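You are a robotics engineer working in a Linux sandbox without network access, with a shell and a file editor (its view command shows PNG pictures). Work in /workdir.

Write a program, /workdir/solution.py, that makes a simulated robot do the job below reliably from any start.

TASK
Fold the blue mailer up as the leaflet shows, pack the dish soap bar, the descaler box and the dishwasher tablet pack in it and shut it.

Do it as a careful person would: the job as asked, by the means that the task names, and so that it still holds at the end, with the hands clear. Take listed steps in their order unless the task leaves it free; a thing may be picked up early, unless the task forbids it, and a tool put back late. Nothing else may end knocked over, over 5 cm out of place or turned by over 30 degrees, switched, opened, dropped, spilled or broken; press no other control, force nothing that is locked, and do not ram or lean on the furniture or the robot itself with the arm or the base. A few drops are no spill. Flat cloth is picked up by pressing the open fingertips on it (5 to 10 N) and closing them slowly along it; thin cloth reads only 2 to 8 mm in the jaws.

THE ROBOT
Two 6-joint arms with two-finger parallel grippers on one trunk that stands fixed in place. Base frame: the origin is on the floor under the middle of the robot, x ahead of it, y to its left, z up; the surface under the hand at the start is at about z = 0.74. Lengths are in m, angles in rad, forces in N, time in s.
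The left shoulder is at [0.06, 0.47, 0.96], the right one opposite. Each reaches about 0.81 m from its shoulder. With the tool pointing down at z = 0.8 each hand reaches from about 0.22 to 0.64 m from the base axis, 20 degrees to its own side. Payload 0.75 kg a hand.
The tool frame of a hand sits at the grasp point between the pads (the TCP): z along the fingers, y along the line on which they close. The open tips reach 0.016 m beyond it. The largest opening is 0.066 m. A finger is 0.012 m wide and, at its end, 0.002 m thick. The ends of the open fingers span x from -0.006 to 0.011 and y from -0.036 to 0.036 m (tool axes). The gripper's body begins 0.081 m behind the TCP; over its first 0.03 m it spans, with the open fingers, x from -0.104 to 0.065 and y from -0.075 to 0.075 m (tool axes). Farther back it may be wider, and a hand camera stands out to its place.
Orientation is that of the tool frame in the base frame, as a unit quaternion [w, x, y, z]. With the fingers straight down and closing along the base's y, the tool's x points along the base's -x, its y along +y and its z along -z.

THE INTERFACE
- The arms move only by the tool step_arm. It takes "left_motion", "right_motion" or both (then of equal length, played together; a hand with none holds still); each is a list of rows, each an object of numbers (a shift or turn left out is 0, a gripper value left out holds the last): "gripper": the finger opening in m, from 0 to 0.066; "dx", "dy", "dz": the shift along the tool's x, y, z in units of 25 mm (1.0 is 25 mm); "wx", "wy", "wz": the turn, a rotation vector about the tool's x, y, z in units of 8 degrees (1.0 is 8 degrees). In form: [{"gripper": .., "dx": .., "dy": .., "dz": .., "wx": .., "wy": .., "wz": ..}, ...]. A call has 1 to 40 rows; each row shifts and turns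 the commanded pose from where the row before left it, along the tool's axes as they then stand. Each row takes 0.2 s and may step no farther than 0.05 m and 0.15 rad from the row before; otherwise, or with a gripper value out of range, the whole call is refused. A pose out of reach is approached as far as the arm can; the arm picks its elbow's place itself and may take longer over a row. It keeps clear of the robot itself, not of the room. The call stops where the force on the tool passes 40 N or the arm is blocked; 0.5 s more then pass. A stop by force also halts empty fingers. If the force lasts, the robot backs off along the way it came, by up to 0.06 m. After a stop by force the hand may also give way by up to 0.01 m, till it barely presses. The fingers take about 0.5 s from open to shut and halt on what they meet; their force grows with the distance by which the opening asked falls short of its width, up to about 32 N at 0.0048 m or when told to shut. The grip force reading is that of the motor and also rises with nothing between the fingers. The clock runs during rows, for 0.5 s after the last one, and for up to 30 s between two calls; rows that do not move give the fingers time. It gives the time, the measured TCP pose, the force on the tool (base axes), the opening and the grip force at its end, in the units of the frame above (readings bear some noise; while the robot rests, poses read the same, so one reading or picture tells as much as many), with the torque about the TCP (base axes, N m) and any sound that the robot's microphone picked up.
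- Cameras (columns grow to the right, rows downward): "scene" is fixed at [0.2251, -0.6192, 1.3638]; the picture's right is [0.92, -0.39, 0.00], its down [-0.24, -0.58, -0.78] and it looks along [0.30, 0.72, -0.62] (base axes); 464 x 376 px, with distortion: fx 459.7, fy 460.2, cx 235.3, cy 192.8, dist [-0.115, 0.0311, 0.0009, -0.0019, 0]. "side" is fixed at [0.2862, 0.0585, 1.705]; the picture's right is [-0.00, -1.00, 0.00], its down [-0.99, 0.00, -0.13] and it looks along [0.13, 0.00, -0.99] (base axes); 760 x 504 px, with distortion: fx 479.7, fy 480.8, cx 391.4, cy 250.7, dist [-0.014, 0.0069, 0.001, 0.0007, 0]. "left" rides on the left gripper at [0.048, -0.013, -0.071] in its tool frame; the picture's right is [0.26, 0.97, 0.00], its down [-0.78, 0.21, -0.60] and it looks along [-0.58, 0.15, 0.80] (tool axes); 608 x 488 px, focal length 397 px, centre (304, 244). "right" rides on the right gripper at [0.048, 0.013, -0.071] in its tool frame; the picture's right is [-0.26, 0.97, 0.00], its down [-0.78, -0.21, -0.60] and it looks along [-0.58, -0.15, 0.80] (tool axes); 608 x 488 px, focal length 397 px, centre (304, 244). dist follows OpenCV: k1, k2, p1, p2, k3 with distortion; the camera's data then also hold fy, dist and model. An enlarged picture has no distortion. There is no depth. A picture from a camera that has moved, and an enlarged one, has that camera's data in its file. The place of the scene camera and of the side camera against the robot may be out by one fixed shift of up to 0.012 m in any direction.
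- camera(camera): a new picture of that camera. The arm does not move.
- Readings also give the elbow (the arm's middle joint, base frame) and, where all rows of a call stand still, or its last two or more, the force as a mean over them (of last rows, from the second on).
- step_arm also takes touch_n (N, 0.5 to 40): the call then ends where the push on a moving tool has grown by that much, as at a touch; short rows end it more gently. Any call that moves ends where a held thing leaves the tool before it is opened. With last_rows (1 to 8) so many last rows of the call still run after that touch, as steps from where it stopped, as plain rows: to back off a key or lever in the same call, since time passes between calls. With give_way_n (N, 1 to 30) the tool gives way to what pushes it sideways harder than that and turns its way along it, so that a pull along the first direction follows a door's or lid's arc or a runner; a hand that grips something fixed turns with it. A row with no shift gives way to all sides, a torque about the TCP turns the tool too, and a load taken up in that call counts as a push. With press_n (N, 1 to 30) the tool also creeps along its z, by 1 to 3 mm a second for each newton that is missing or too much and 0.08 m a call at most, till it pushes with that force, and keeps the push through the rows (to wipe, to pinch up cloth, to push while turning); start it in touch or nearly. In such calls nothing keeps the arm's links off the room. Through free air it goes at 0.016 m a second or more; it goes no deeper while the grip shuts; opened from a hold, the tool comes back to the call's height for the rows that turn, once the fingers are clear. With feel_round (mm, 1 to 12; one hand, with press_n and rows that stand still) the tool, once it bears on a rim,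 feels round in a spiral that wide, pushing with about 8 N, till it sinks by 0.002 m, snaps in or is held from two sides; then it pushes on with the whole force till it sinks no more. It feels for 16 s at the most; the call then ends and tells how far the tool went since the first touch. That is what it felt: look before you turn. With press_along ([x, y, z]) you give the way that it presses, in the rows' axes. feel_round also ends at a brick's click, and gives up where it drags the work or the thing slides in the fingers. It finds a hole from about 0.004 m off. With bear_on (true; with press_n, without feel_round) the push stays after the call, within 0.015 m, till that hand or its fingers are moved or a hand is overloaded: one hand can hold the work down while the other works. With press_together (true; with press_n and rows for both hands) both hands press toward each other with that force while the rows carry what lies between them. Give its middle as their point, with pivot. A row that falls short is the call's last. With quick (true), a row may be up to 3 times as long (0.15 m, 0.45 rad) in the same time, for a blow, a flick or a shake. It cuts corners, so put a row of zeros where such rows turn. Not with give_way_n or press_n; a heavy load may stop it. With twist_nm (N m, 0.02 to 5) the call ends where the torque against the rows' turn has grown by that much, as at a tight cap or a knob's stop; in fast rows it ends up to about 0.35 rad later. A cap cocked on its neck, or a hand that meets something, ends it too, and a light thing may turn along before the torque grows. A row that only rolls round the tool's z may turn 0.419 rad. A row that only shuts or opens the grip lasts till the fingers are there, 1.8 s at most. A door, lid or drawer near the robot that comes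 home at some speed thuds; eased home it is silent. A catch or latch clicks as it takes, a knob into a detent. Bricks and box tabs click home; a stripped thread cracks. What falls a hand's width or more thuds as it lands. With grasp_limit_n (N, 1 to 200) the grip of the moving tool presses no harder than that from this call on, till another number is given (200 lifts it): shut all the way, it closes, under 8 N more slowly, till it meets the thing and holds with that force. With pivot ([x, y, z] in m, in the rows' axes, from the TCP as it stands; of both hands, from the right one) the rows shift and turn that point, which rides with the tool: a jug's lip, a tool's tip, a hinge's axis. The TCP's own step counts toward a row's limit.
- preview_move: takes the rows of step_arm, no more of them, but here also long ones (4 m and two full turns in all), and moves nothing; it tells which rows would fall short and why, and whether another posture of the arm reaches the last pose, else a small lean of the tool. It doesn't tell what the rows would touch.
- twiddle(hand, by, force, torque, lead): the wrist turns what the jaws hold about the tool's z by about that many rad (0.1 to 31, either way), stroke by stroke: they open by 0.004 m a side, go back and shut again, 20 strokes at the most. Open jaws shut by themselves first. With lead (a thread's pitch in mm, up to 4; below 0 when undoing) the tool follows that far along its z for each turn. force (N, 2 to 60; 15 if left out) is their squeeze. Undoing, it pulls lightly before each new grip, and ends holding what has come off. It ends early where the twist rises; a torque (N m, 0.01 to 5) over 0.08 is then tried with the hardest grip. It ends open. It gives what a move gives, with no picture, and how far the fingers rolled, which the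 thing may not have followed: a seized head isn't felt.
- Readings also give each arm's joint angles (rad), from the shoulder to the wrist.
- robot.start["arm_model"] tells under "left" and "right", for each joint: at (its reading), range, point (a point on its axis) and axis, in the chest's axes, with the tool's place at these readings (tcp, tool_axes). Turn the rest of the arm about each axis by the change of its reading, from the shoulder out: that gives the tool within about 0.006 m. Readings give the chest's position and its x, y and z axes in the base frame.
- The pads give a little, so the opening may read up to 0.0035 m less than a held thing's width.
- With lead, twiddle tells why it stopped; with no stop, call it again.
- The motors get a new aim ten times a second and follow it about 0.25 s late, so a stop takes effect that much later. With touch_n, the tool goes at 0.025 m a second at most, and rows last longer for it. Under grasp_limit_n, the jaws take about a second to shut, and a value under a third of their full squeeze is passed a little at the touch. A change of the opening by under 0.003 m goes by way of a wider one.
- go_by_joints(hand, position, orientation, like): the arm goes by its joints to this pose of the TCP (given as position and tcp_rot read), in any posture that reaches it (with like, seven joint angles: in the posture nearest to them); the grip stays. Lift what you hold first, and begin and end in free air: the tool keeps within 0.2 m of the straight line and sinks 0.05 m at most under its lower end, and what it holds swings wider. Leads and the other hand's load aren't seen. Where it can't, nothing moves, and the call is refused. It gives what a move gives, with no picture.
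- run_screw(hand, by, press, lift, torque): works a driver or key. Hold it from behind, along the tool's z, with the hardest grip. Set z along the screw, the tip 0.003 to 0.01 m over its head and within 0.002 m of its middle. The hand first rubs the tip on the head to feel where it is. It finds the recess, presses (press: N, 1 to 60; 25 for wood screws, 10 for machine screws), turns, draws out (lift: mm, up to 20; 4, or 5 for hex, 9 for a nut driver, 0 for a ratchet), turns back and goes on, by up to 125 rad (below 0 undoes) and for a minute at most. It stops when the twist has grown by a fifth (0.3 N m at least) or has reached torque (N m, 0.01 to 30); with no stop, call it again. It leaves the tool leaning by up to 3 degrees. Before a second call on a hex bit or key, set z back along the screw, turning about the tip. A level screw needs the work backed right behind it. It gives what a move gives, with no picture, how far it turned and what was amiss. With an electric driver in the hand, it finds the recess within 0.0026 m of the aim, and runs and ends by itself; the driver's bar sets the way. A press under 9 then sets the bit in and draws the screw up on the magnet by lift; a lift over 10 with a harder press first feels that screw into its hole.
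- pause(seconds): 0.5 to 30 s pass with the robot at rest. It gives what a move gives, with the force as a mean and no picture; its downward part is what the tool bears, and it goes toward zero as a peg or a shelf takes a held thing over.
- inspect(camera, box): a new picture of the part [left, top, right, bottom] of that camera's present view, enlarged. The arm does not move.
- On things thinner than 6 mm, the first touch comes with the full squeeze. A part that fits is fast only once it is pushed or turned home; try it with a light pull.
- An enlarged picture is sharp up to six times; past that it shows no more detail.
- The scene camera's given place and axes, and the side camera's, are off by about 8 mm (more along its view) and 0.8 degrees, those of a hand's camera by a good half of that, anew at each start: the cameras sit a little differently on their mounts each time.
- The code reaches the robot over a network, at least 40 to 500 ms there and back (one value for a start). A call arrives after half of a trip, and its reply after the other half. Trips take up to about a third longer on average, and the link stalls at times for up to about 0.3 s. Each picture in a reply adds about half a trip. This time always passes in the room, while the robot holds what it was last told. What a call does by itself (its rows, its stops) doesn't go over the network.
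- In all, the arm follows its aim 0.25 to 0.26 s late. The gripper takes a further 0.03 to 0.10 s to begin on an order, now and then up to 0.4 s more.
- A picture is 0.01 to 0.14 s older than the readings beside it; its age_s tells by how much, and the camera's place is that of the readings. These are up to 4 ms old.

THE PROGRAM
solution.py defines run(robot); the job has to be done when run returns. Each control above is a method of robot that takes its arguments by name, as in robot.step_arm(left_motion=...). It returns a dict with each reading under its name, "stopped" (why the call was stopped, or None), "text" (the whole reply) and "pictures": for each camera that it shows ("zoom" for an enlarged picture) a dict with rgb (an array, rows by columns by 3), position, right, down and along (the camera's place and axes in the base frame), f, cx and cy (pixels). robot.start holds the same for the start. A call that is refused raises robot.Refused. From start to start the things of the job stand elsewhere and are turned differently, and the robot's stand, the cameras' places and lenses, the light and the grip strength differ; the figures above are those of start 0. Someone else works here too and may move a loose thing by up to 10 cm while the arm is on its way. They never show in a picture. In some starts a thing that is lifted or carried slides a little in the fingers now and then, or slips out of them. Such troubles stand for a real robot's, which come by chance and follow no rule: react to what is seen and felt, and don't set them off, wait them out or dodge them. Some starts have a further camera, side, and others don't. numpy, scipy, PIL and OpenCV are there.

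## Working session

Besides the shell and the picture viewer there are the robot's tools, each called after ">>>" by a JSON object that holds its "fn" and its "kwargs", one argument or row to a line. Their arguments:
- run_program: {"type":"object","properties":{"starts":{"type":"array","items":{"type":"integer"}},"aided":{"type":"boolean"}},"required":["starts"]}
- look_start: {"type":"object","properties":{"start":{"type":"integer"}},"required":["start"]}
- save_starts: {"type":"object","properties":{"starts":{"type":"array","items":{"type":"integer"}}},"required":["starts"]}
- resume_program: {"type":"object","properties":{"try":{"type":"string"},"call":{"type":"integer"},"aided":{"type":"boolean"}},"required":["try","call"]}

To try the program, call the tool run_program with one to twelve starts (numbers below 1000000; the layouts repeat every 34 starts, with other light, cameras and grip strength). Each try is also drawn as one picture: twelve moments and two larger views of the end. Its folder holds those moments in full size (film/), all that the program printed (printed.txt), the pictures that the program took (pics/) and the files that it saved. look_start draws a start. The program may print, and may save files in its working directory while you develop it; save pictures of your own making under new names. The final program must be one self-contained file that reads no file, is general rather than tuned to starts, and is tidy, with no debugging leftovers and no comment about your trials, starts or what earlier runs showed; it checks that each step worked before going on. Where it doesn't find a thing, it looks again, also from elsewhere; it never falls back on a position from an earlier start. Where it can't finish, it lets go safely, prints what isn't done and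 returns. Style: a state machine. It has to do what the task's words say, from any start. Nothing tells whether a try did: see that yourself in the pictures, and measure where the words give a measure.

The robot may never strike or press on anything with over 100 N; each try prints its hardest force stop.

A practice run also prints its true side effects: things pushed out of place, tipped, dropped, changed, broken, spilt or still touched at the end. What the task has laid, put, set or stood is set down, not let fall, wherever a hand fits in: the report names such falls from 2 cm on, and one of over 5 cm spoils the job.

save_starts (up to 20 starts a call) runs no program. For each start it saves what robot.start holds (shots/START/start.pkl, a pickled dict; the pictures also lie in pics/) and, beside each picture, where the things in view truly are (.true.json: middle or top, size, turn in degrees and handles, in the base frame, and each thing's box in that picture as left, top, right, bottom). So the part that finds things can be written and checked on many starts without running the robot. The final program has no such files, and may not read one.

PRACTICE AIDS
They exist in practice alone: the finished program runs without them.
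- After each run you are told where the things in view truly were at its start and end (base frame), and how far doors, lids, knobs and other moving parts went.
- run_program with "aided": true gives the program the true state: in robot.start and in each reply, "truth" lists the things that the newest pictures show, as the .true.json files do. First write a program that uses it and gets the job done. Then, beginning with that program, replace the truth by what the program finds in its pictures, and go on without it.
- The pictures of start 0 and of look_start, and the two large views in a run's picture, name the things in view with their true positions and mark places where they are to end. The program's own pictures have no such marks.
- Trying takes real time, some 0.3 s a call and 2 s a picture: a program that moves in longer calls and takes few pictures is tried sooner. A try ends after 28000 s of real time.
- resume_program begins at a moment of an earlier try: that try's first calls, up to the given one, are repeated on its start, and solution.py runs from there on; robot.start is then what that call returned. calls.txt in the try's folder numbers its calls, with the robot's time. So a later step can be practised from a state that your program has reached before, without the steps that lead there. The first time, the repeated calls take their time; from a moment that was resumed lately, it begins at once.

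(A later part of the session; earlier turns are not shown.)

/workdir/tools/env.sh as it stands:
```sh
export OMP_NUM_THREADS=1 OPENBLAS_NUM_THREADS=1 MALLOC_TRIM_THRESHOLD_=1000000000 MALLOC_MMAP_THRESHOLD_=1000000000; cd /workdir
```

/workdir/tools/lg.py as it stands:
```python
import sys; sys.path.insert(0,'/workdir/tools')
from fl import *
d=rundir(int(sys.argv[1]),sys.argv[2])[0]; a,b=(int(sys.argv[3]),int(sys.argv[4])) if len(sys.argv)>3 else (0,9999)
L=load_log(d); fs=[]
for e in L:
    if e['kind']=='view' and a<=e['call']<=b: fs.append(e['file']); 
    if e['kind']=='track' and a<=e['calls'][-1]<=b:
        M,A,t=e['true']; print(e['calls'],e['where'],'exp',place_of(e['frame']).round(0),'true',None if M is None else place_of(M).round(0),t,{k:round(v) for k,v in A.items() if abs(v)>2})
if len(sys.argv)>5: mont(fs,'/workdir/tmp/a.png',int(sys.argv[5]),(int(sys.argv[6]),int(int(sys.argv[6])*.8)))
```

```bash
cd /workdir; sed -n '/^207 /,/^235 /p' runs/069_start6/moves.txt | cut -c1-150; echo; sed -n '/^171 /,/^190 /p' runs/069_start0/moves.txt | cut -c1-150; cat runs/069_start6/printed.txt | cut -c1-200; sed -n 1,3p runs/069_start6/calls.txt | cut -c1-300;  grep -E "^ *179" runs/069_start6/calls.txt | cut -c1-600
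```

```text
207 385s get_under_ear:1503 | L -74 27 5 e -0 2 -0 r1.7 F -1 -0 24 g30 | R -73 -93 31 e -1 1 1 r0.1 F -0 -2 1 g66 | 
208 387s lift_wall:1524 | L -74 27 5 e 0 2 0 r0.1 F -2 2 5 g30 | R -73 -92 31 e -1 2 1 r0.3 F -2 -2 2 g66 | 
209 388s lift_wall:1524 | L -75 45 71 e -1 4 0 r0.3 F 1 -2 -1 g30 | R -73 -92 31 e -1 2 1 r0.3 F -1 -1 1 g66 | 
210 390s lift_wall:1524 | L 7 5 40 e 1 0 -1 r0.3 F -2 4 1 g52 | R -72 -92 31 e -0 2 1 r0.3 F -1 -2 2 g66 | 
211 391s lift_wall:1524 | L 9 5 14 e 3 -0 2 r0.7 F -2 1 2 g52 | R -72 -92 31 e -0 2 1 r0.3 F -1 -2 2 g66 | 
212 392s lift_wall:1524 | L 4 6 11 e -2 1 -1 r0.3 F 2 -2 -1 g52 | R -72 -91 31 e -0 3 1 r0.3 F -2 -1 2 g66 | 
213 394s lift_wall:1524 | L 4 5 6 e -2 0 1 r0.2 F 0 1 3 g52 | R -72 -91 31 e -0 3 1 r0.3 F -1 -2 1 g66 | 
214 396s lift_wall:1524 | L 4 5 5 e -2 -0 0 r1.9 F 2 -6 21 g51 | R -72 -91 31 e -0 3 1 r0.3 F 0 -1 1 g66 | 
215 397s lift_wall:1530 | L 4 5 6 e -2 -0 0 r2.1 F 2 -6 23 g51 | R -90 -83 31 e 6 -14 0 r0.3 F 2 0 -3 g66 | right hand out of reach, approached as far
216 399s lift_wall:1531 | L 4 5 6 e -2 -0 0 r2.1 F 2 -6 23 g51 | R -94 -80 31 e 2 -23 1 r0.4 F -1 -2 -2 g66 | right hand out of reach, approached as f
217 400s lift_wall:1532 | L 4 5 6 e -2 -0 0 r2.1 F 3 -5 24 g51 | R -91 -76 42 e 4 -20 9 r1.2 F 0 -2 -5 g66 | 
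218 402s lift_wall:1533 | L 4 5 6 e -2 -0 0 r2.2 F 2 -7 22 g51 | R -36 -86 87 e 22 -30 10 r3.3 F -2 -1 -2 g66 | 
219 406s lift_wall:1534 | L 4 5 6 e -2 -0 0 r2.2 F 2 -6 23 g51 | R -35 -85 88 e 23 -29 10 r3.4 F -0 -0 -0 g66 | 
220 408s lift_wall:1535 | L 4 5 6 e -2 -0 0 r2.3 F 3 -6 21 g51 | R -85 -81 56 e 5 -25 3 r1.1 F 0 0 1 g66 | 
221 410s lift_wall:1536 | L 4 5 6 e -2 -0 0 r2.3 F 2 -5 22 g51 | R -83 -157 54 e 10 -25 4 r1.1 F 2 1 -2 g66 | 
222 412s lift_wall:1537 | L 4 5 6 e -2 0 0 r2.3 F 2 -5 23 g51 | R -3 -192 152 e 7 -25 8 r1.0 F -1 0 -2 g66 | 
224 415s lift_wall:1537 | L 4 5 6 e -2 0 0 r2.3 F 2 -6 24 g51 | R -90 -133 163 e -7 -10 6 r1.8 F 0 1 -2 g66 | 
229 419s recover:1326 | L 7 7 6 e 2 2 1 r0.5 F -0 3 4 g66 | R -90 -132 164 e -6 -10 7 r2.0 F 0 0 -2 g66 | 
230 421s recover:1326 | L 3 21 70 e -2 -0 -1 r0.3 F 3 -3 -2 g66 | R -90 -132 165 e -6 -9 8 r2.1 F 1 0 -1 g66 | 
231 422s recover:1326 | L 2 22 70 e -3 0 -1 r0.3 F 2 -4 -2 g66 | R -86 -127 165 e -2 -4 8 r1.6 F -2 -3 0 g66 | 
232 424s recover:1326 | L 2 22 70 e -3 0 -1 r0.3 F 2 -3 -2 g66 | R -88 -142 226 e -4 -5 2 r0.9 F -0 -0 -2 g66 | 
233 426s recover:1328 | L 2 22 70 e -3 1 -1 r0.3 F 3 -3 -1 g66 | R -8 -177 139 e 2 -10 -5 r2.0 F 0 1 1 g66 | 
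235 430s recover:1328 | L 2 22 71 e -3 1 -1 r0.3 F 1 -2 -2 g66 | R -94 -122 162 e -11 0 5 r2.0 F 0 1 -1 g66 | 

171 287s get_under_ear:1503 | L -73 23 5 e 1 -2 0 r2.2 F -1 -2 21 g30 | R -74 -92 31 e -2 2 0 r0.3 F -2 -2 2 g66 | 
172 289s lift_wall:1524 | L -72 23 6 e 2 -2 1 r0.6 F -1 1 1 g30 | R -74 -91 31 e -2 3 0 r0.3 F -1 -2 1 g66 | 
173 290s lift_wall:1524 | L -73 41 70 e 1 -1 -1 r0.3 F 1 -4 -2 g30 | R -74 -91 31 e -2 3 0 r0.3 F -1 -1 1 g66 | 
174 292s lift_wall:1524 | L 6 6 40 e 0 1 -0 r0.5 F -2 4 2 g52 | R -74 -91 31 e -2 3 0 r0.3 F -2 -1 1 g66 | 
175 293s lift_wall:1524 | L 8 5 11 e 2 -0 -1 r0.4 F -3 3 2 g52 | R -74 -91 31 e -2 3 0 r0.4 F -1 -1 0 g66 | 
176 294s lift_wall:1524 | L 6 4 12 e -0 -1 -1 r0.4 F 3 -4 -2 g52 | R -74 -91 31 e -2 3 0 r0.4 F -0 -1 1 g66 | 
177 295s lift_wall:1524 | L 5 4 6 e -1 -1 1 r0.5 F -2 2 4 g52 | R -74 -91 30 e -2 3 0 r0.4 F -0 -2 1 g66 | 
178 296s lift_wall:1524 | L 5 3 6 e -1 -2 1 r2.3 F -1 -4 22 g52 | R -74 -91 30 e -2 3 0 r0.4 F -1 -1 2 g66 | 
179 298s lift_wall:1530 | L 5 3 6 e -1 -2 1 r2.5 F -1 -4 23 g52 | R -97 -67 30 e -2 1 -1 r0.2 F -2 -3 1 g66 | 
180 300s lift_wall:1531 | L 5 4 6 e -1 -1 1 r2.5 F 0 -3 24 g52 | R -97 -56 30 e -1 1 -0 r0.7 F -1 -9 4 g66 | 
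181 300s lift_wall:1532 | L 5 4 6 e -1 -1 1 r2.6 F -1 -2 25 g52 | R -97 -55 31 e -1 1 -2 r0.6 F -1 -4 -8 g66 | 
182 303s lift_wall:1533 | L 5 4 6 e -1 -1 1 r2.7 F 0 -3 23 g52 | R -55 -59 73 e 3 -3 -4 r2.2 F -6 -2 -2 g66 | 
183 306s lift_wall:1534 | L 5 4 6 e -1 -1 1 r2.7 F -0 -2 24 g52 | R -55 -59 73 e 3 -3 -4 r2.1 F -6 -3 -0 g66 | 
184 308s lift_wall:1535 | L 6 4 6 e -0 -1 1 r2.7 F -1 -3 23 g52 | R -91 -56 53 e -0 0 -0 r0.2 F 0 0 2 g66 | 
185 309s lift_wall:1536 | L 6 4 6 e -0 -1 1 r2.7 F -1 -3 23 g52 | R -92 -131 50 e 0 1 -0 r0.4 F 2 1 -2 g66 | 
186 311s lift_wall:1537 | L 6 4 6 e -0 -1 1 r2.7 F -1 -4 22 g52 | R -20 -167 148 e 0 1 0 r0.6 F 0 0 -2 g66 | 
188 314s lift_wall:1537 | L 6 4 6 e -0 -1 1 r2.7 F -1 -3 25 g52 | R -91 -119 162 e -0 -0 0 r0.3 F 3 2 -1 g66 | 
193 316s get_under_ear:1497 | L 5 4 6 e 0 -1 1 r0.6 F -1 1 2 g52 | R -91 -120 162 e 0 -1 0 r0.3 F 2 2 0 g66 | 
194 317s get_under_ear:1497 | L 6 21 72 e 1 -1 1 r0.3 F 2 -5 -1 g52 | R -91 -120 162 e -0 -1 0 r0.3 F 2 2 -1 g66 | 
195 318s get_under_ear:1497 | L 75 26 41 e 1 1 1 r0.5 F -4 2 1 g30 | R -92 -120 162 e -0 -1 0 r0.3 F 2 1 -1 g66 | 
196 319s get_under_ear:1497 | L 77 26 13 e 3 1 0 r0.2 F -3 2 1 g30 | R -92 -120 162 e -0 -1 0 r0.3 F 2 1 -1 g66 | 
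197 320s get_under_ear:1497 | L 74 25 12 e 0 -0 -1 r0.2 F 1 -1 -0 g30 | R -92 -120 162 e -0 -1 0 r0.3 F 2 1 -0 g66 | 
198 321s get_under_ear:1497 | L 74 25 6 e -0 -0 1 r0.2 F -3 3 4 g30 | R -92 -120 162 e -1 -1 0 r0.3 F 2 2 -0 g66 | 
199 323s get_under_ear:1497 | L 74 24 6 e -0 -1 1 r3.8 F -2 -2 25 g29 | R -92 -120 162 e -1 -1 0 r0.3 F 1 1 0 g66 | 
200 325s get_under_ear:1498 | L 74 24 6 e -0 -1 1 r3.9 F -0 -4 23 g29 | R 72 -121 71 e -0 -2 -2 r0.3 F -2 -1 2 g66 | 
201 326s get_under_ear:1499 | L 74 24 6 e -0 -1 1 r3.9 F -1 -3 23 g29 | R 72 -113 35 e -0 -0 -1 r0.3 F -3 -3 2 g66 | 
202 328s get_under_ear:1507 | L 74 24 6 e -0 -1 1 r4.1 F -0 -3 24 g29 | R 74 -108 30 e 2 -1 1 r0.4 F -4 -4 5 g66 | 
203 329s get_under_ear:1508 | L 74 24 6 e -0 -1 1 r4.1 F -0 -2 22 g29 | R 73 -108 30 e 1 -1 1 r1.0 F -4 -3 9 g65 | 
204 330s get_under_ear:1509 | L 74 25 6 e -0 -0 0 r4.1 F -1 -0 27 g30 | R 74 -103 30 e 2 0 1 r0.6 F -0 -14 5 g66 | 
205 331s get_under_ear:1513 | L 74 25 6 e -0 0 0 r4.1 F -1 -2 26 g30 | R 73 -94 54 e 1 -1 0 r0.2 F -0 -7 1 g66 | 
206 332s get_under_ear:1514 | L 74 25 6 e -0 0 1 r4.1 F -1 -1 25 g30 | R 68 -110 33 e -4 3 -0 r0.5 F -3 -2 2 g66 | 
207 334s get_under_ear:1503 | L 74 25 6 e -0 0 1 r4.1 F -0 -0 25 g30 | R 70 -89 31 e -2 5 0 r0.6 F -2 -1 2 g66 | 
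208 336s lift_wall:1524 | L 74 24 6 e 0 -1 1 r0.7 F -2 3 4 g30 | R 70 -89 31 e -2 5 0 r0.6 F -2 -1 1 g66 | 
209 337s lift_wall:1524 | L 74 40 70 e -0 -1 -1 r0.2 F 4 -4 -2 g30 | R 70 -88 31 e -2 6 0 r0.7 F -2 -1 1 g66 | 
210 339s lift_wall:1524 | L 5 3 41 e -1 -2 1 r0.7 F 1 -2 -1 g52 | R 70 -88 31 e -2 6 1 r0.7 F -2 -1 1 g66 | 
211 340s lift_wall:1524 | L 3 8 8 e -3 3 -4 r0.9 F -3 2 2 g52 | R 70 -88 31 e -2 6 1 r0.7 F -2 -2 1 g66 | 
212 340s lift_wall:1524 | L 8 3 13 e 2 -2 1 r0.2 F -0 -0 -2 g52 | R 70 -88 31 e -2 6 1 r0.7 F -1 -2 1 g66 | 
213 342s lift_wall:1524 | L 9 3 8 e 3 -2 3 r0.5 F -2 2 2 g52 | R 70 -88 31 e -2 6 1 r0.7 F -2 -1 2 g66 | 
214 343s lift_wall:1524 | L 9 3 6 e 3 -2 1 r2.3 F -1 -4 21 g52 | R 70 -88 31 e -2 6 1 r0.7 F -2 -2 2 g66 | 
215 345s lift_wall:1530 | L 9 3 6 e 3 -2 1 r2.5 F -1 -2 22 g52 | R 93 -65 30 e -3 3 -1 r0.3 F -3 -5 0 g66 | 
216 346s lift_wall:1531 | L 9 4 6 e 3 -1 1 r2.7 F -1 -1 23 g52 | R 95 -54 30 e -0 3 0 r0.5 F -2 -8 0 g66 | 
217 347s lift_wall:1532 | L 10 4 6 e 4 -1 1 r2.8 F -0 -1 24 g52 | R 95 -52 31 e -0 5 -2 r1.3 F 2 -3 -7 g66 | 
218 349s lift_wall:1533 | L 9 4 6 e 3 -1 1 r2.8 F -2 -3 21 g52 | R 72 -57 66 e -2 -1 -6 r0.8 F 7 1 -7 g66 | 
219 353s lift_wall:1534 | L 9 4 6 e 3 -1 1 r2.8 F -2 -1 24 g52 | R 71 -57 66 e -3 -1 -6 r0.9 F 8 1 -8 g66 | 
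220 354s lift_wall:1535 | L 9 4 6 e 3 -1 1 r2.8 F -2 -2 22 g52 | R 93 -57 48 e -0 -0 1 r0.1 F -1 -3 1 g66 | 
221 356s lift_wall:1536 | L 9 4 6 e 3 -1 1 r2.8 F 0 -2 22 g52 | R 94 -131 43 e -0 1 0 r0.2 F 4 1 -2 g66 | 
222 357s lift_wall:1537 | L 9 4 6 e 3 -1 1 r2.8 F -0 -1 22 g52 | R -20 -168 149 e 0 1 0 r0.2 F 3 2 -2 g66 | 
224 360s lift_wall:1537 | L 9 4 6 e 3 -1 1 r2.8 F -1 -3 22 g52 | R -91 -119 163 e -0 0 1 r0.3 F 2 1 -1 g66 | 
229 362s hold:1467 | L 10 1 7 e 4 -3 1 r0.6 F -1 1 1 g52 | R -90 -120 163 e -0 -0 1 r0.3 F 3 2 -1 g66 | 
230 364s hold:1467 | L 8 19 72 e 2 -1 1 r0.2 F 3 -4 -2 g52 | R -91 -120 163 e -0 -0 1 r0.3 F 1 2 -1 g66 | 
231 365s hold:1473 | L 3 138 41 e 3 0 1 r0.4 F 3 -2 -2 g66 | R -91 -120 163 e -1 -0 2 r0.2 F 2 2 -1 g66 | 
232 366s hold:1473 | L 1 140 12 e 1 2 -0 r0.5 F -2 2 3 g66 | R -91 -120 163 e -1 -0 2 r0.2 F 2 2 0 g66 | 
233 367s hold:1473 | L 1 138 12 e 1 0 -1 r0.4 F -2 2 1 g66 | R -91 -120 163 e -1 -0 2 r0.2 F 2 2 -1 g66 | 
234 368s hold:1473 | L 0 138 7 e 0 -0 1 r0.1 F -2 3 4 g66 | R -91 -120 163 e -1 -0 2 r0.2 F 1 1 -2 g66 | 
235 370s hold:1473 | L -0 136 6 e -0 -2 0 r2.2 F 0 -5 22 g66 | R -91 -120 163 e -1 -0 2 r0.2 F 2 1 -0 g66 | 
236 372s hold:1474 | L -0 136 6 e -0 -2 0 r2.6 F 1 -4 22 g66 | R -20 -170 147 e -0 -2 -1 r0.6 F -3 -2 1 g66 | 
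238 375s hold:1474 | L -0 136 6 e -0 -2 0 r2.7 F 1 -4 23 g66 | R -91 -119 162 e -1 0 0 r0.3 F 3 2 -1 g66 | 
243 378s stand_back_wall:1554 | L -1 138 6 e -0 -2 0 r2.8 F 0 -2 23 g66 | R 190 -168 58 e 0 -3 -1 r0.3 F -4 -1 2 g0 | 
244 381s stand_back_wall:1555 | L -1 138 6 e -0 -2 0 r2.8 F 0 -4 24 g66 | R 196 -51 32 e -2 1 -0 r0.4 F -7 -3 2 g0 | 
245 384s stand_back_wall:1557 | L -2 138 6 e -1 -2 0 r2.9 F 0 -3 22 g66 | R -45 -53 124 e 4 -1 0 r0.8 F 3 0 -2 g0 | 
249 387s stand_back_wall:1559 | L -1 141 6 e -1 -2 0 r2.9 F 1 -4 24 g66 | R 14 -33 45 e 1 2 1 r0.8 F -1 -3 2 g0 | 
250 388s overbend:1546 | L -1 141 6 e -1 -2 1 r2.9 F 0 -3 24 g66 | R 4 -32 39 e -6 3 -2 r1.6 F 2 -1 1 g0 | 
253 390s overbend:1547 | L -1 140 6 e -1 -3 0 r2.8 F 0 -4 25 g66 | R -15 -31 29 e -19 4 -6 r4.4 F 4 -2 4 g0 | 
256 394s overbend:1548 | L -1 140 6 e -1 -3 0 r2.8 F 1 -3 25 g66 | R -15 -31 29 e -20 4 -6 r4.8 F 2 -3 4 g0 | 
257 395s overbend:1549 | L -1 140 6 e -1 -3 0 r2.8 F 0 -2 25 g66 | R 13 -35 41 e 1 0 -2 r0.3 F 2 0 2 g0 | 
260 396s stand_back_wall:1562 | L -1 140 6 e -1 -3 0 r2.8 F 1 -2 25 g66 | R 18 -34 45 e -0 1 -2 r0.2 F -2 -2 2 g0 | 
264 397s stand_back_wall:1564 | L 2 148 6 e -1 -3 0 r2.8 F 1 -2 25 g66 | R 22 -35 48 e 4 0 1 r0.4 F 2 2 -1 g0 | 
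265 398s overbend:1546 | L 2 148 6 e -1 -3 0 r2.8 F 0 -3 23 g66 | R 4 -33 41 e -6 2 0 r1.4 F 2 -3 0 g0 | 
268 401s overbend:1547 | L 1 148 6 e -1 -4 0 r3.0 F 0 -2 26 g66 | R -17 -35 25 e -15 -0 -1 r2.2 F 5 -10 25 g0 | 
271 405s overbend:1548 | L 1 148 6 e -1 -3 0 r3.0 F 0 -2 25 g66 | R -19 -35 22 e -17 0 -4 r2.6 F 4 -6 21 g0 | 
272 407s overbend:1549 | L 1 148 6 e -1 -3 0 r3.0 F 0 -1 23 g66 | R 3 -35 33 e -1 -0 -2 r0.3 F 2 2 -2 g0 | 
275 412s stand_back_wall:1567 | L 1 148 6 e -1 -3 0 r3.0 F -1 -2 25 g66 | R 92 -158 48 e -0 2 -0 r0.2 F 2 2 -2 g0 | 
276 414s stand_back_wall:1569 | L 1 148 6 e -1 -3 0 r3.0 F -0 -3 24 g66 | R 16 -175 146 e 1 1 -2 r0.5 F -3 0 1 g66 | 
278 417s stand_back_wall:1569 | L 1 148 6 e -1 -3 0 r3.0 F -1 -1 25 g66 | R -72 -140 163 e -0 0 1 r0.4 F -0 0 -2 g66 | 
283 420s drag:1432 | L 0 156 6 e -1 -4 0 r3.0 F 0 -1 25 g66 | R 196 -250 256 e 0 -1 1 r0.1 F 1 0 -2 g66 | 
284 421s drag:1432 | L 3 155 7 e 2 -4 1 r0.5 F -1 1 3 g66 | R 196 -250 256 e -0 -1 2 r0.2 F 0 1 -2 g66 | 
285 423s drag:1432 | L -8 178 68 e 1 -1 -0 r0.3 F 2 -2 -3 g66 | R 196 -250 257 e -0 -1 2 r0.2 F 1 0 -1 g66 | 
286 428s drag:1432 | L -80 343 256 e 1 -0 2 r0.2 F -0 0 -2 g66 | R 197 -249 258 e 1 -0 4 r0.4 F 0 1 -1 g66 | 
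287 432s drag:1434 | L 0 131 38 e 0 1 -1 r0.6 F -1 3 2 g0 | R 197 -250 258 e 1 -1 4 r0.6 F 1 -1 -1 g66 | 
288 432s drag:1434 | L 0 130 12 e 0 -0 0 r0.2 F -0 -0 0 g0 | R 197 -250 258 e 1 -1 4 r0.6 F 0 1 -2 g66 | 
289 434s drag:1434 | L -0 130 5 e -0 0 1 r0.1 F -1 2 3 g0 | R 197 -250 259 e 1 -1 4 r0.6 F 0 0 -0 g66 | 
290 435s drag:1434 | L -1 130 4 e -1 -0 -0 r2.1 F -1 -0 19 g0 | R 198 -250 259 e 2 -1 5 r0.6 F 0 0 -1 g66 | 
291 440s drag:1434 | L -1 130 4 e -1 -0 -0 r2.2 F -0 1 18 g0 | R -1 -131 38 e -1 -1 -1 r0.4 F -3 -7 4 g0 | 
292 441s drag:1434 | L -1 132 5 e -1 2 0 r2.3 F -2 4 7 g0 | R 16 -121 36 e 16 9 24 r3.6 F 1 0 2 g0 | right hand out of reach, approached as far as the
293 442s recover:1326 | L 2 133 6 e 3 1 1 r0.8 F 0 1 0 g66 | R 16 -122 36 e -1 -1 0 r0.3 F 0 0 -1 g0 | 
294 444s recover:1326 | L -6 141 71 e -0 -1 -1 r0.2 F 2 -3 -0 g66 | R 15 -122 36 e -1 -1 0 r0.3 F 1 -0 0 g0 | 
295 445s recover:1326 | L -7 142 71 e -1 -1 -2 r0.0 F 1 -2 -2 g66 | R 14 -123 36 e -2 -1 0 r0.5 F -0 -0 -0 g66 | 
296 446s recover:1326 | L -7 142 71 e -1 -1 -2 r0.0 F 2 -2 -1 g66 | R 17 -134 104 e -3 -1 0 r0.4 F -1 -0 -2 g66 | 
297 450s recover:1328 | L -7 142 71 e -1 -1 -1 r0.0 F 2 -2 -1 g66 | R 41 -175 147 e -2 -1 -1 r0.6 F 0 -1 1 g66 | 
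298 451s recover:1328 | L -7 142 72 e -1 -0 -1 r0.0 F 2 -1 -2 g66 | R 41 -175 147 e -2 -0 -1 r0.7 F -0 -1 1 g66 | 
300 454s recover:1328 | L -7 143 72 e -1 0 -1 r0.0 F 1 -2 -1 g66 | R -54 -152 164 e 0 2 3 r0.5 F 2 -0 -2 g66 | 
305 457s drag:1432 | L 4 143 72 e -1 0 -0 r0.2 F 1 -1 -1 g66 | R 174 -265 253 e 1 0 -1 r0.3 F -2 -1 -1 g66 | 
306 461s drag:1432 | L -52 349 254 e -1 -0 -1 r0.5 F 2 -1 -0 g66 | R 174 -264 254 e 2 0 -1 r0.3 F -2 -1 -2 g66 | 
307 462s drag:1432 | L -53 350 254 e -2 1 -0 r0.3 F 1 -1 -2 g66 | R 174 -264 254 e 2 0 -1 r0.3 F -3 -1 -1 g66 | 
308 466s drag:1434 | L -3 131 38 e -3 1 -1 r0.7 F -1 0 1 g0 | R 175 -264 254 e 3 0 -0 r0.4 F -1 0 -1 g66 | 
309 467s drag:1434 | L 2 129 12 e 2 -1 1 r0.5 F 0 -0 2 g0 | R 175 -264 254 e 3 0 -0 r0.4 F -2 0 -0 g66 | 
310 468s drag:1434 | L 0 131 11 e 0 1 -0 r0.3 F 0 -1 0 g0 | R 175 -264 254 e 3 0 -0 r0.4 F -2 -0 -0 g66 | 
311 469s drag:1434 | L 1 130 5 e 1 -0 1 r0.3 F 1 1 3 g0 | R 175 -264 254 e 3 0 -0 r0.4 F -2 -1 -1 g66 | 
312 470s drag:1434 | L 1 130 5 e 1 -0 0 r1.6 F -1 -2 16 g0 | R 175 -264 254 e 3 0 -0 r0.4 F -2 0 0 g66 | 
313 474s drag:1434 | L 1 130 5 e 1 -0 0 r1.8 F -0 -2 16 g0 | R -0 -131 40 e -0 -1 1 r0.3 F 0 1 1 g0 | 
314 475s drag:1434 | L 1 130 4 e 1 -0 -0 r1.9 F -0 -1 16 g0 | R 22 -122 29 e 22 8 17 r4.5 F 3 -12 24 g0 | 
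315 476s drag:1434 | L 1 130 4 e 1 -0 -0 r1.9 F -1 0 18 g0 | R 23 -122 29 e 23 8 17 r4.6 F 2 -12 25 g0 | right hand out of reach, approached as far as
316 477s drag:1434 | L 1 130 4 e 1 -0 -0 r1.9 F -0 0 18 g0 | R 23 -122 29 e 23 8 24 r4.6 F 4 -12 24 g0 | 
317 478s drag:1434 | L 1 130 4 e 1 -0 -0 r1.9 F 0 -0 17 g0 | R 23 -122 29 e 23 8 24 r4.6 F 3 -12 24 g0 | right hand out of reach, approached as far as
318 479s drag:1435 | L 3 134 4 e 3 4 -0 r2.9 F -6 -4 18 g0 | R 25 -125 22 e 25 5 17 r3.9 F 4 -4 12 g0 | 
319 481s drag:1437 | L 20 157 4 e 2 3 -0 r3.0 F -8 -2 18 g0 | R 120 -99 11 e 13 -10 7 r1.6 F -3 -3 0 g0 | 
320 482s drag:1439 | L 4 133 4 e 4 3 -0 r3.2 F -8 -2 19 g0 | R 5 -133 16 e 5 -3 11 r2.6 F 0 -3 -1 g0 | 
321 483s drag:1439 | L 5 134 4 e 5 4 -0 r3.0 F -9 -2 18 g0 | R 2 -140 91 e 2 2 18 r2.3 F 1 1 -2 g0 | 
322 487s drag:1439 | L 5 134 4 e 5 4 -0 r3.0 F -8 -2 20 g0 | R -2 -320 270 e -3 -3 15 r2.9 F -0 0 -2 g66 | 
323 488s drag:1439 | L 5 131 5 e 5 1 1 r0.5 F -2 3 2 g0 | R -2 -320 271 e -4 -3 17 r3.0 F 0 -1 -2 g66 | 
324 490s drag:1439 | L 0 140 72 e 0 -2 -0 r0.2 F 2 -2 -2 g0 | R -2 -320 271 e -3 -3 17 r3.1 F -1 -0 -1 g66 | 
325 494s drag:1439 | L 4 336 256 e 3 -1 2 r0.8 F -0 -0 -1 g66 | R -2 -321 272 e -3 -4 18 r3.1 F 0 0 -2 g66 | 
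326 497s drag:1440 | L 4 337 257 e 3 1 3 r0.7 F 1 -1 -2 g66 | R -18 -170 157 e -2 0 9 r0.9 F 1 -1 2 g66 | 
328 499s drag:1440 | L 4 337 257 e 3 1 3 r0.7 F 1 -1 -1 g66 | R -90 -121 165 e -1 1 4 r0.5 F 0 -0 -3 g66 | 
333 505s hold:1473 | L 1 139 40 e 1 1 -1 r0.1 F 0 1 1 g66 | R -19 -138 166 e -1 2 5 r0.8 F 0 0 -2 g66 | 
334 506s hold:1473 | L 1 138 13 e 1 -0 -0 r0.2 F -2 2 2 g66 | R -19 -137 167 e -1 2 5 r0.8 F 1 0 -1 g66 | 
335 507s hold:1473 | L 1 137 7 e 1 -1 1 r0.2 F -2 2 5 g66 | R -19 -137 167 e -1 2 6 r0.8 F 0 0 -1 g66 | 
336 508s hold:1473 | L -0 136 6 e -0 -2 0 r3.5 F 2 -7 26 g65 | R -19 -137 167 e -1 3 6 r0.9 F 0 0 -1 g66 | 
337 511s hold:1474 | L -0 136 6 e -0 -2 0 r3.8 F 1 -6 27 g66 | R 21 -173 152 e -1 3 4 r1.1 F 1 1 1 g66 | 
339 514s hold:1474 | L -0 136 6 e -0 -2 0 r4.0 F 1 -5 28 g66 | R -62 -138 167 e 5 6 5 r1.7 F 0 -1 -2 g66 | 
344 521s stand_front_wall:1575 | L 1 136 6 e -0 -2 1 r4.1 F 1 -5 27 g66 | R -89 27 100 e 8 5 1 r0.9 F -1 -7 -1 g0 | 
345 522s stand_front_wall:1576 | L 1 136 6 e -0 -2 1 r4.2 F 1 -6 27 g66 | R -104 25 22 e -7 3 3 r1.4 F -1 1 3 g0 | 
346 525s stand_front_wall:1578 | L 1 136 6 e -0 -2 1 r4.2 F 1 -4 28 g66 | R 6 20 49 e 20 -2 3 r1.6 F -0 1 1 g0 | 
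350 526s overbend:1546 | L -0 136 6 e -0 -2 1 r4.2 F 1 -5 27 g66 | R 9 16 38 e 18 -6 -3 r1.3 F 0 1 1 g0 | 
353 528s overbend:1547 | L -0 136 6 e -0 -2 1 r4.2 F 2 -6 28 g66 | R 24 0 5 e 22 -22 -23 r5.3 F -2 0 9 g0 | 
356 532s overbend:1548 | L -0 136 6 e -0 -2 1 r4.2 F 1 -5 28 g66 | R 24 0 5 e 23 -22 -23 r5.4 F -3 0 8 g0 | 
357 533s overbend:1549 | L -0 136 6 e -0 -2 1 r4.2 F 1 -6 28 g66 | R -1 18 35 e 4 -4 -2 r1.3 F -0 2 -1 g0 | 
360 536s stand_front_wall:1581 | L -0 136 6 e -0 -2 1 r4.3 F 1 -5 28 g65 | R -71 24 119 e 3 2 1 r0.3 F -1 0 -2 g0 | 
361 543s stand_front_wall:1582 | L -1 136 6 e -0 -2 1 r4.3 F 1 -5 28 g65 | R 14 -176 150 e -7 0 2 r1.6 F 2 2 -2 g65 | 
363 546s stand_front_wall:1582 | L -1 137 6 e -1 -1 1 r4.3 F 1 -5 28 g65 | R -63 -143 163 e 5 1 1 r1.1 F 1 -1 -2 g65 | 
368 548s recover:1326 | L 4 136 7 e 4 -2 1 r0.7 F -1 1 2 g66 | R -62 -142 164 e 6 2 2 r1.3 F 1 -1 -2 g65 | 
369 549s recover:1326 | L 1 158 69 e 1 -1 0 r0.1 F 3 -1 -2 g66 | R -62 -142 164 e 6 2 3 r1.4 F 0 0 -1 g65 | 
370 550s recover:1326 | L -0 159 69 e -0 -1 0 r0.1 F 2 -2 -2 g66 | R -63 -141 165 e 5 3 3 r1.2 F 1 1 -1 g65 | 
371 552s recover:1326 | L -0 159 69 e -0 -1 0 r0.2 F 2 -2 -2 g66 | R -62 -156 228 e 2 2 0 r0.8 F -1 1 -2 g65 | 
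372 554s recover:1328 | L -0 159 69 e -0 -1 0 r0.2 F 2 -1 -2 g66 | R 17 -177 149 e -5 -1 1 r1.3 F 1 2 2 g65 | 
374 558s recover:1328 | L -0 159 69 e -0 -0 1 r0.2 F 2 -2 -2 g66 | R -62 -139 164 e 5 5 3 r1.5 F 1 1 -2 g65 | 
survey table #0   cal [3, 6, 0, 1] 362 -28 -37 true 365 -29 -37
lay blank straight #30      FAILED 359 4 -8  
lay blank straight #83      ok 350 8 -1  
calibrate #109   cal [11, 14, 2, 2] 349 9 -1 true 350 8 -1
lift front wall #167    STOP 179 step:1317/lift_wall:1523/get_under_ear:1509 stopped in row 2 (right hand): the force on the tool passed its limit at 40 N (the readings are from after the stop); the c
lift the front wall: a move was stopped: stopped in row 2 (right hand): the force on the tool passed its limit at 40 N (the readings are from after the stop); the commanded pose is now the measured on
     FAILED 338 9 -1  
lift front wall #191      FAILED 339 9 -1  rfe28
Not done: lift the front wall, lift the back wall, stand the back wall up, stand the front wall up, fold the right ears in, raise the right wall, lock the right wall, fold the left ears in, raise the 
calls 239 time 429.7
1 4.2 s step_arm
2 5.2 s go_by_joints
3 5.5 s camera
179 346.9 s step_arm
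```

```bash
cd /workdir; . tools/env.sh; python3 tools/lg.py 69 6 179 300 4 380
```

```text
[186, 188, 189, 190, 191] step:1320/recover:1328 exp [349.   9.  -1.] true [338.   9.  -1.] 0 {}
[223, 225, 226, 227, 228] step:1317/lift_wall:1537 exp [337.  10.  -1.] true [339.   9.  -1.] 0 {'right front ear': 28}
[234, 236, 237, 238, 239] give_up:1333/recover:1328 exp [338.  10.  -1.] true [335.  11.  -1.] 0 {'right front ear': 28}
```

```bash
cd /workdir; grep -c "out of reach" runs/069*/moves.txt runs/068*/moves.txt; grep "out of reach" runs/069_start{12,21,22}/moves.txt | cut -c1-140; cut -c1-170 runs/069_start12/printed.txt | sed -n 4,30p; grep -E "raise_side" runs/069_start12/moves.txt | cut -c1-140 | head -14;  grep -E "raise_side" runs/069_start21/moves.txt | cut -c1-140 | head -12
```

```text
runs/069_start0/moves.txt:3
runs/069_start12/moves.txt:3
runs/069_start21/moves.txt:0
runs/069_start22/moves.txt:3
runs/069_start6/moves.txt:2
runs/069_start12/moves.txt:332 587s drag:1434 | L 1 136 4 e 1 6 -1 r1.4 F -0 -0 19 g0 | R -1 -89 21 e -1 1 9 r0.3 F -2 -4 8 g0 | right hand 
runs/069_start12/moves.txt:333 588s drag:1434 | L 1 136 4 e 1 6 -1 r1.4 F -1 0 18 g0 | R -2 -89 20 e -2 1 9 r0.3 F -1 -4 7 g0 | right hand o
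runs/069_start12/moves.txt:335 591s drag:1434 | L 1 136 4 e 1 6 -1 r1.4 F 0 1 18 g0 | R -2 -89 20 e -2 1 15 r0.3 F -1 -3 6 g0 | right hand o
runs/069_start22/moves.txt:283 414s drag:1434 | L -0 131 4 e -0 1 -0 r1.1 F -1 1 21 g0 | R 17 -122 27 e 17 8 16 r3.4 F 1 -3 4 g0 | right han
runs/069_start22/moves.txt:284 415s drag:1434 | L -0 131 4 e -0 1 -0 r1.2 F 1 -1 20 g0 | R 2 -127 15 e 2 3 3 r0.4 F -1 -3 8 g0 | right hand 
runs/069_start22/moves.txt:286 417s drag:1434 | L -0 131 4 e -0 1 -0 r1.2 F -0 -0 19 g0 | R 2 -127 15 e 2 3 10 r0.4 F -1 -3 6 g0 | right han
lift front wall #142    STOP 154 step:1317/lift_wall:1523/get_under_ear:1509 stopped in row 2 (right hand): the force on the tool passed its limit at 40 N (the readings a
lift the front wall: a move was stopped: stopped in row 2 (right hand): the force on the tool passed its limit at 40 N (the readings are from after the stop); the command
     FAILED 350 -70 0  
lift front wall #166      ok 351 -68 0  fr47 rfe16
lift back wall #203      ok 350 -65 1  ba30 fr47 rbe16 rfe16
stand back wall up #241      ok 288 -6 -22  ba93 fr46 lbe-33 rbe-33 rfe15
stand front wall up #321      ok 343 15 -3  ba88 fr92 lbe-33 lfe-32 li-36 rfe-32 rw-8
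fold right ears in #386      ok 370 5 0  ba81 fr89 lbe-33 lfe-27 li-35 rbe72 rfe73 rw-8
raise right wall #432      ok 371 9 1  ba82 fr89 lbe-32 lfe-24 li-35 rbe72 rfe73 rt17 rw-7
lock right wall #449      FAILED 368 5 -1  ba81 fr88 lbe-32 lfe-24 li-35 rbe72 rfe73 rt17 rw-7
lock right wall #470      FAILED 365 3 -2  ba81 fr89 lbe-32 lfe-24 li-34 rbe72 rfe73 rt17 rw-7
Not done: lock the right wall, fold the left ears in, raise the left wall, lock the left wall, set the box down, pack the descaler box, pack the tablet pack, pack the soa
calls 502 time 888.6
433 762s raise_side:1610 | L -46 42 32 e 0 -1 -1 r2.0 F -2 1 14 g2 | R -14 -226 147 e -8 -3 -3 r2.3 F 3 2 -1 g66 | 
434 764s raise_side:1611 | L -47 55 66 e -0 1 -3 r0.7 F 3 -2 -3 g2 | R -13 -226 148 e -7 -3 -2 r2.3 F 1 1 -0 g66 | 
435 766s raise_side:1612 | L -47 55 66 e -0 1 -3 r0.5 F 3 -3 -3 g2 | R -15 -165 73 e -9 -4 -6 r2.2 F -2 -3 2 g66 | 
436 768s raise_side:1615 | L -48 47 32 e -2 4 -1 r1.9 F -6 10 18 g2 | R -9 -139 114 e -3 -7 -8 r2.8 F 0 -1 -3 g66 | 
437 770s raise_side:1617 | L -47 47 32 e -1 4 -1 r1.8 F -3 7 17 g2 | R -6 -76 138 e -0 -5 -7 r2.4 F -3 -2 0 g66 | 
438 772s raise_side:1618 | L -47 46 32 e -0 4 -1 r1.8 F -4 8 17 g2 | R -6 -24 104 e -0 -7 -8 r3.1 F -1 -3 0 g66 | 
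439 775s raise_side:1619 | L -47 46 32 e -0 4 -1 r1.9 F -4 7 18 g2 | R -8 -185 153 e -2 -3 -4 r1.6 F 2 1 -2 g66 | 
444 790s raise_side:1623 | L -46 45 32 e 0 2 -1 r1.7 F -3 5 16 g2 | R -10 -166 143 e -2 1 -1 r1.0 F 0 1 -1 g66 | 
446 793s raise_side:1623 | L -46 45 32 e 0 2 -1 r1.7 F -2 4 16 g2 | R -77 -121 163 e 1 0 3 r1.2 F -0 -0 -2 g66 | 
415 620s raise_side:1610 | L -46 42 33 e 1 0 -0 r1.9 F -1 -0 17 g2 | R -7 -222 150 e -1 1 0 r0.5 F 3 2 -2 g66 | 
416 621s raise_side:1611 | L -47 53 66 e 0 1 -4 r0.6 F 2 -1 -3 g2 | R -7 -222 150 e -1 0 0 r0.4 F 2 1 -2 g66 | 
417 623s raise_side:1612 | L -46 53 67 e 0 0 -2 r0.5 F 3 -2 -3 g2 | R -9 -163 77 e -3 -1 -1 r0.7 F -2 -1 2 g66 | 
418 626s raise_side:1615 | L -45 46 33 e 2 4 -0 r1.4 F -6 10 21 g2 | R -6 -135 119 e 0 -3 -2 r0.7 F -0 -1 -3 g66 | 
419 627s raise_side:1617 | L -45 46 33 e 2 4 -0 r1.4 F -5 8 20 g2 | R -6 -73 143 e 0 -2 -2 r0.6 F -2 -3 1 g66 | 
420 629s raise_side:1618 | L -45 45 33 e 2 4 -0 r1.4 F -5 8 20 g2 | R -5 -19 112 e 1 -2 -0 r0.5 F -1 -4 2 g66 | 
421 632s raise_side:1619 | L -45 45 33 e 2 3 -1 r1.5 F -4 9 20 g2 | R -5 -183 157 e 1 -1 -1 r0.4 F 3 2 -3 g66 | 
426 645s raise_side:1623 | L -44 44 33 e 3 2 -1 r1.5 F -3 5 18 g2 | R -6 -168 145 e 1 2 0 r0.2 F -0 1 1 g66 | 
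428 648s raise_side:1623 | L -44 44 33 e 3 2 -1 r1.5 F -2 4 18 g2 | R -85 -128 156 e -5 -3 -4 r1.1 F 0 0 -2 g66 | 
493 749s raise_side:1610 | L -7 208 167 e -1 -2 -1 r0.6 F 3 -2 -2 g66 | R -47 -33 46 e 1 -2 -0 r2.6 F -1 2 11 g2 | 
494 751s raise_side:1611 | L -7 208 167 e -1 -2 -0 r0.4 F 1 -2 -2 g66 | R -48 -52 58 e -1 -1 -3 r0.9 F 1 2 1 g2 | 
495 752s raise_side:1612 | L -9 161 87 e -3 3 -1 r0.9 F -2 1 2 g66 | R -48 -52 59 e -1 -2 -3 r0.7 F 1 2 2 g2 | grep: runs/068*/moves.txt: No such file or directory
```

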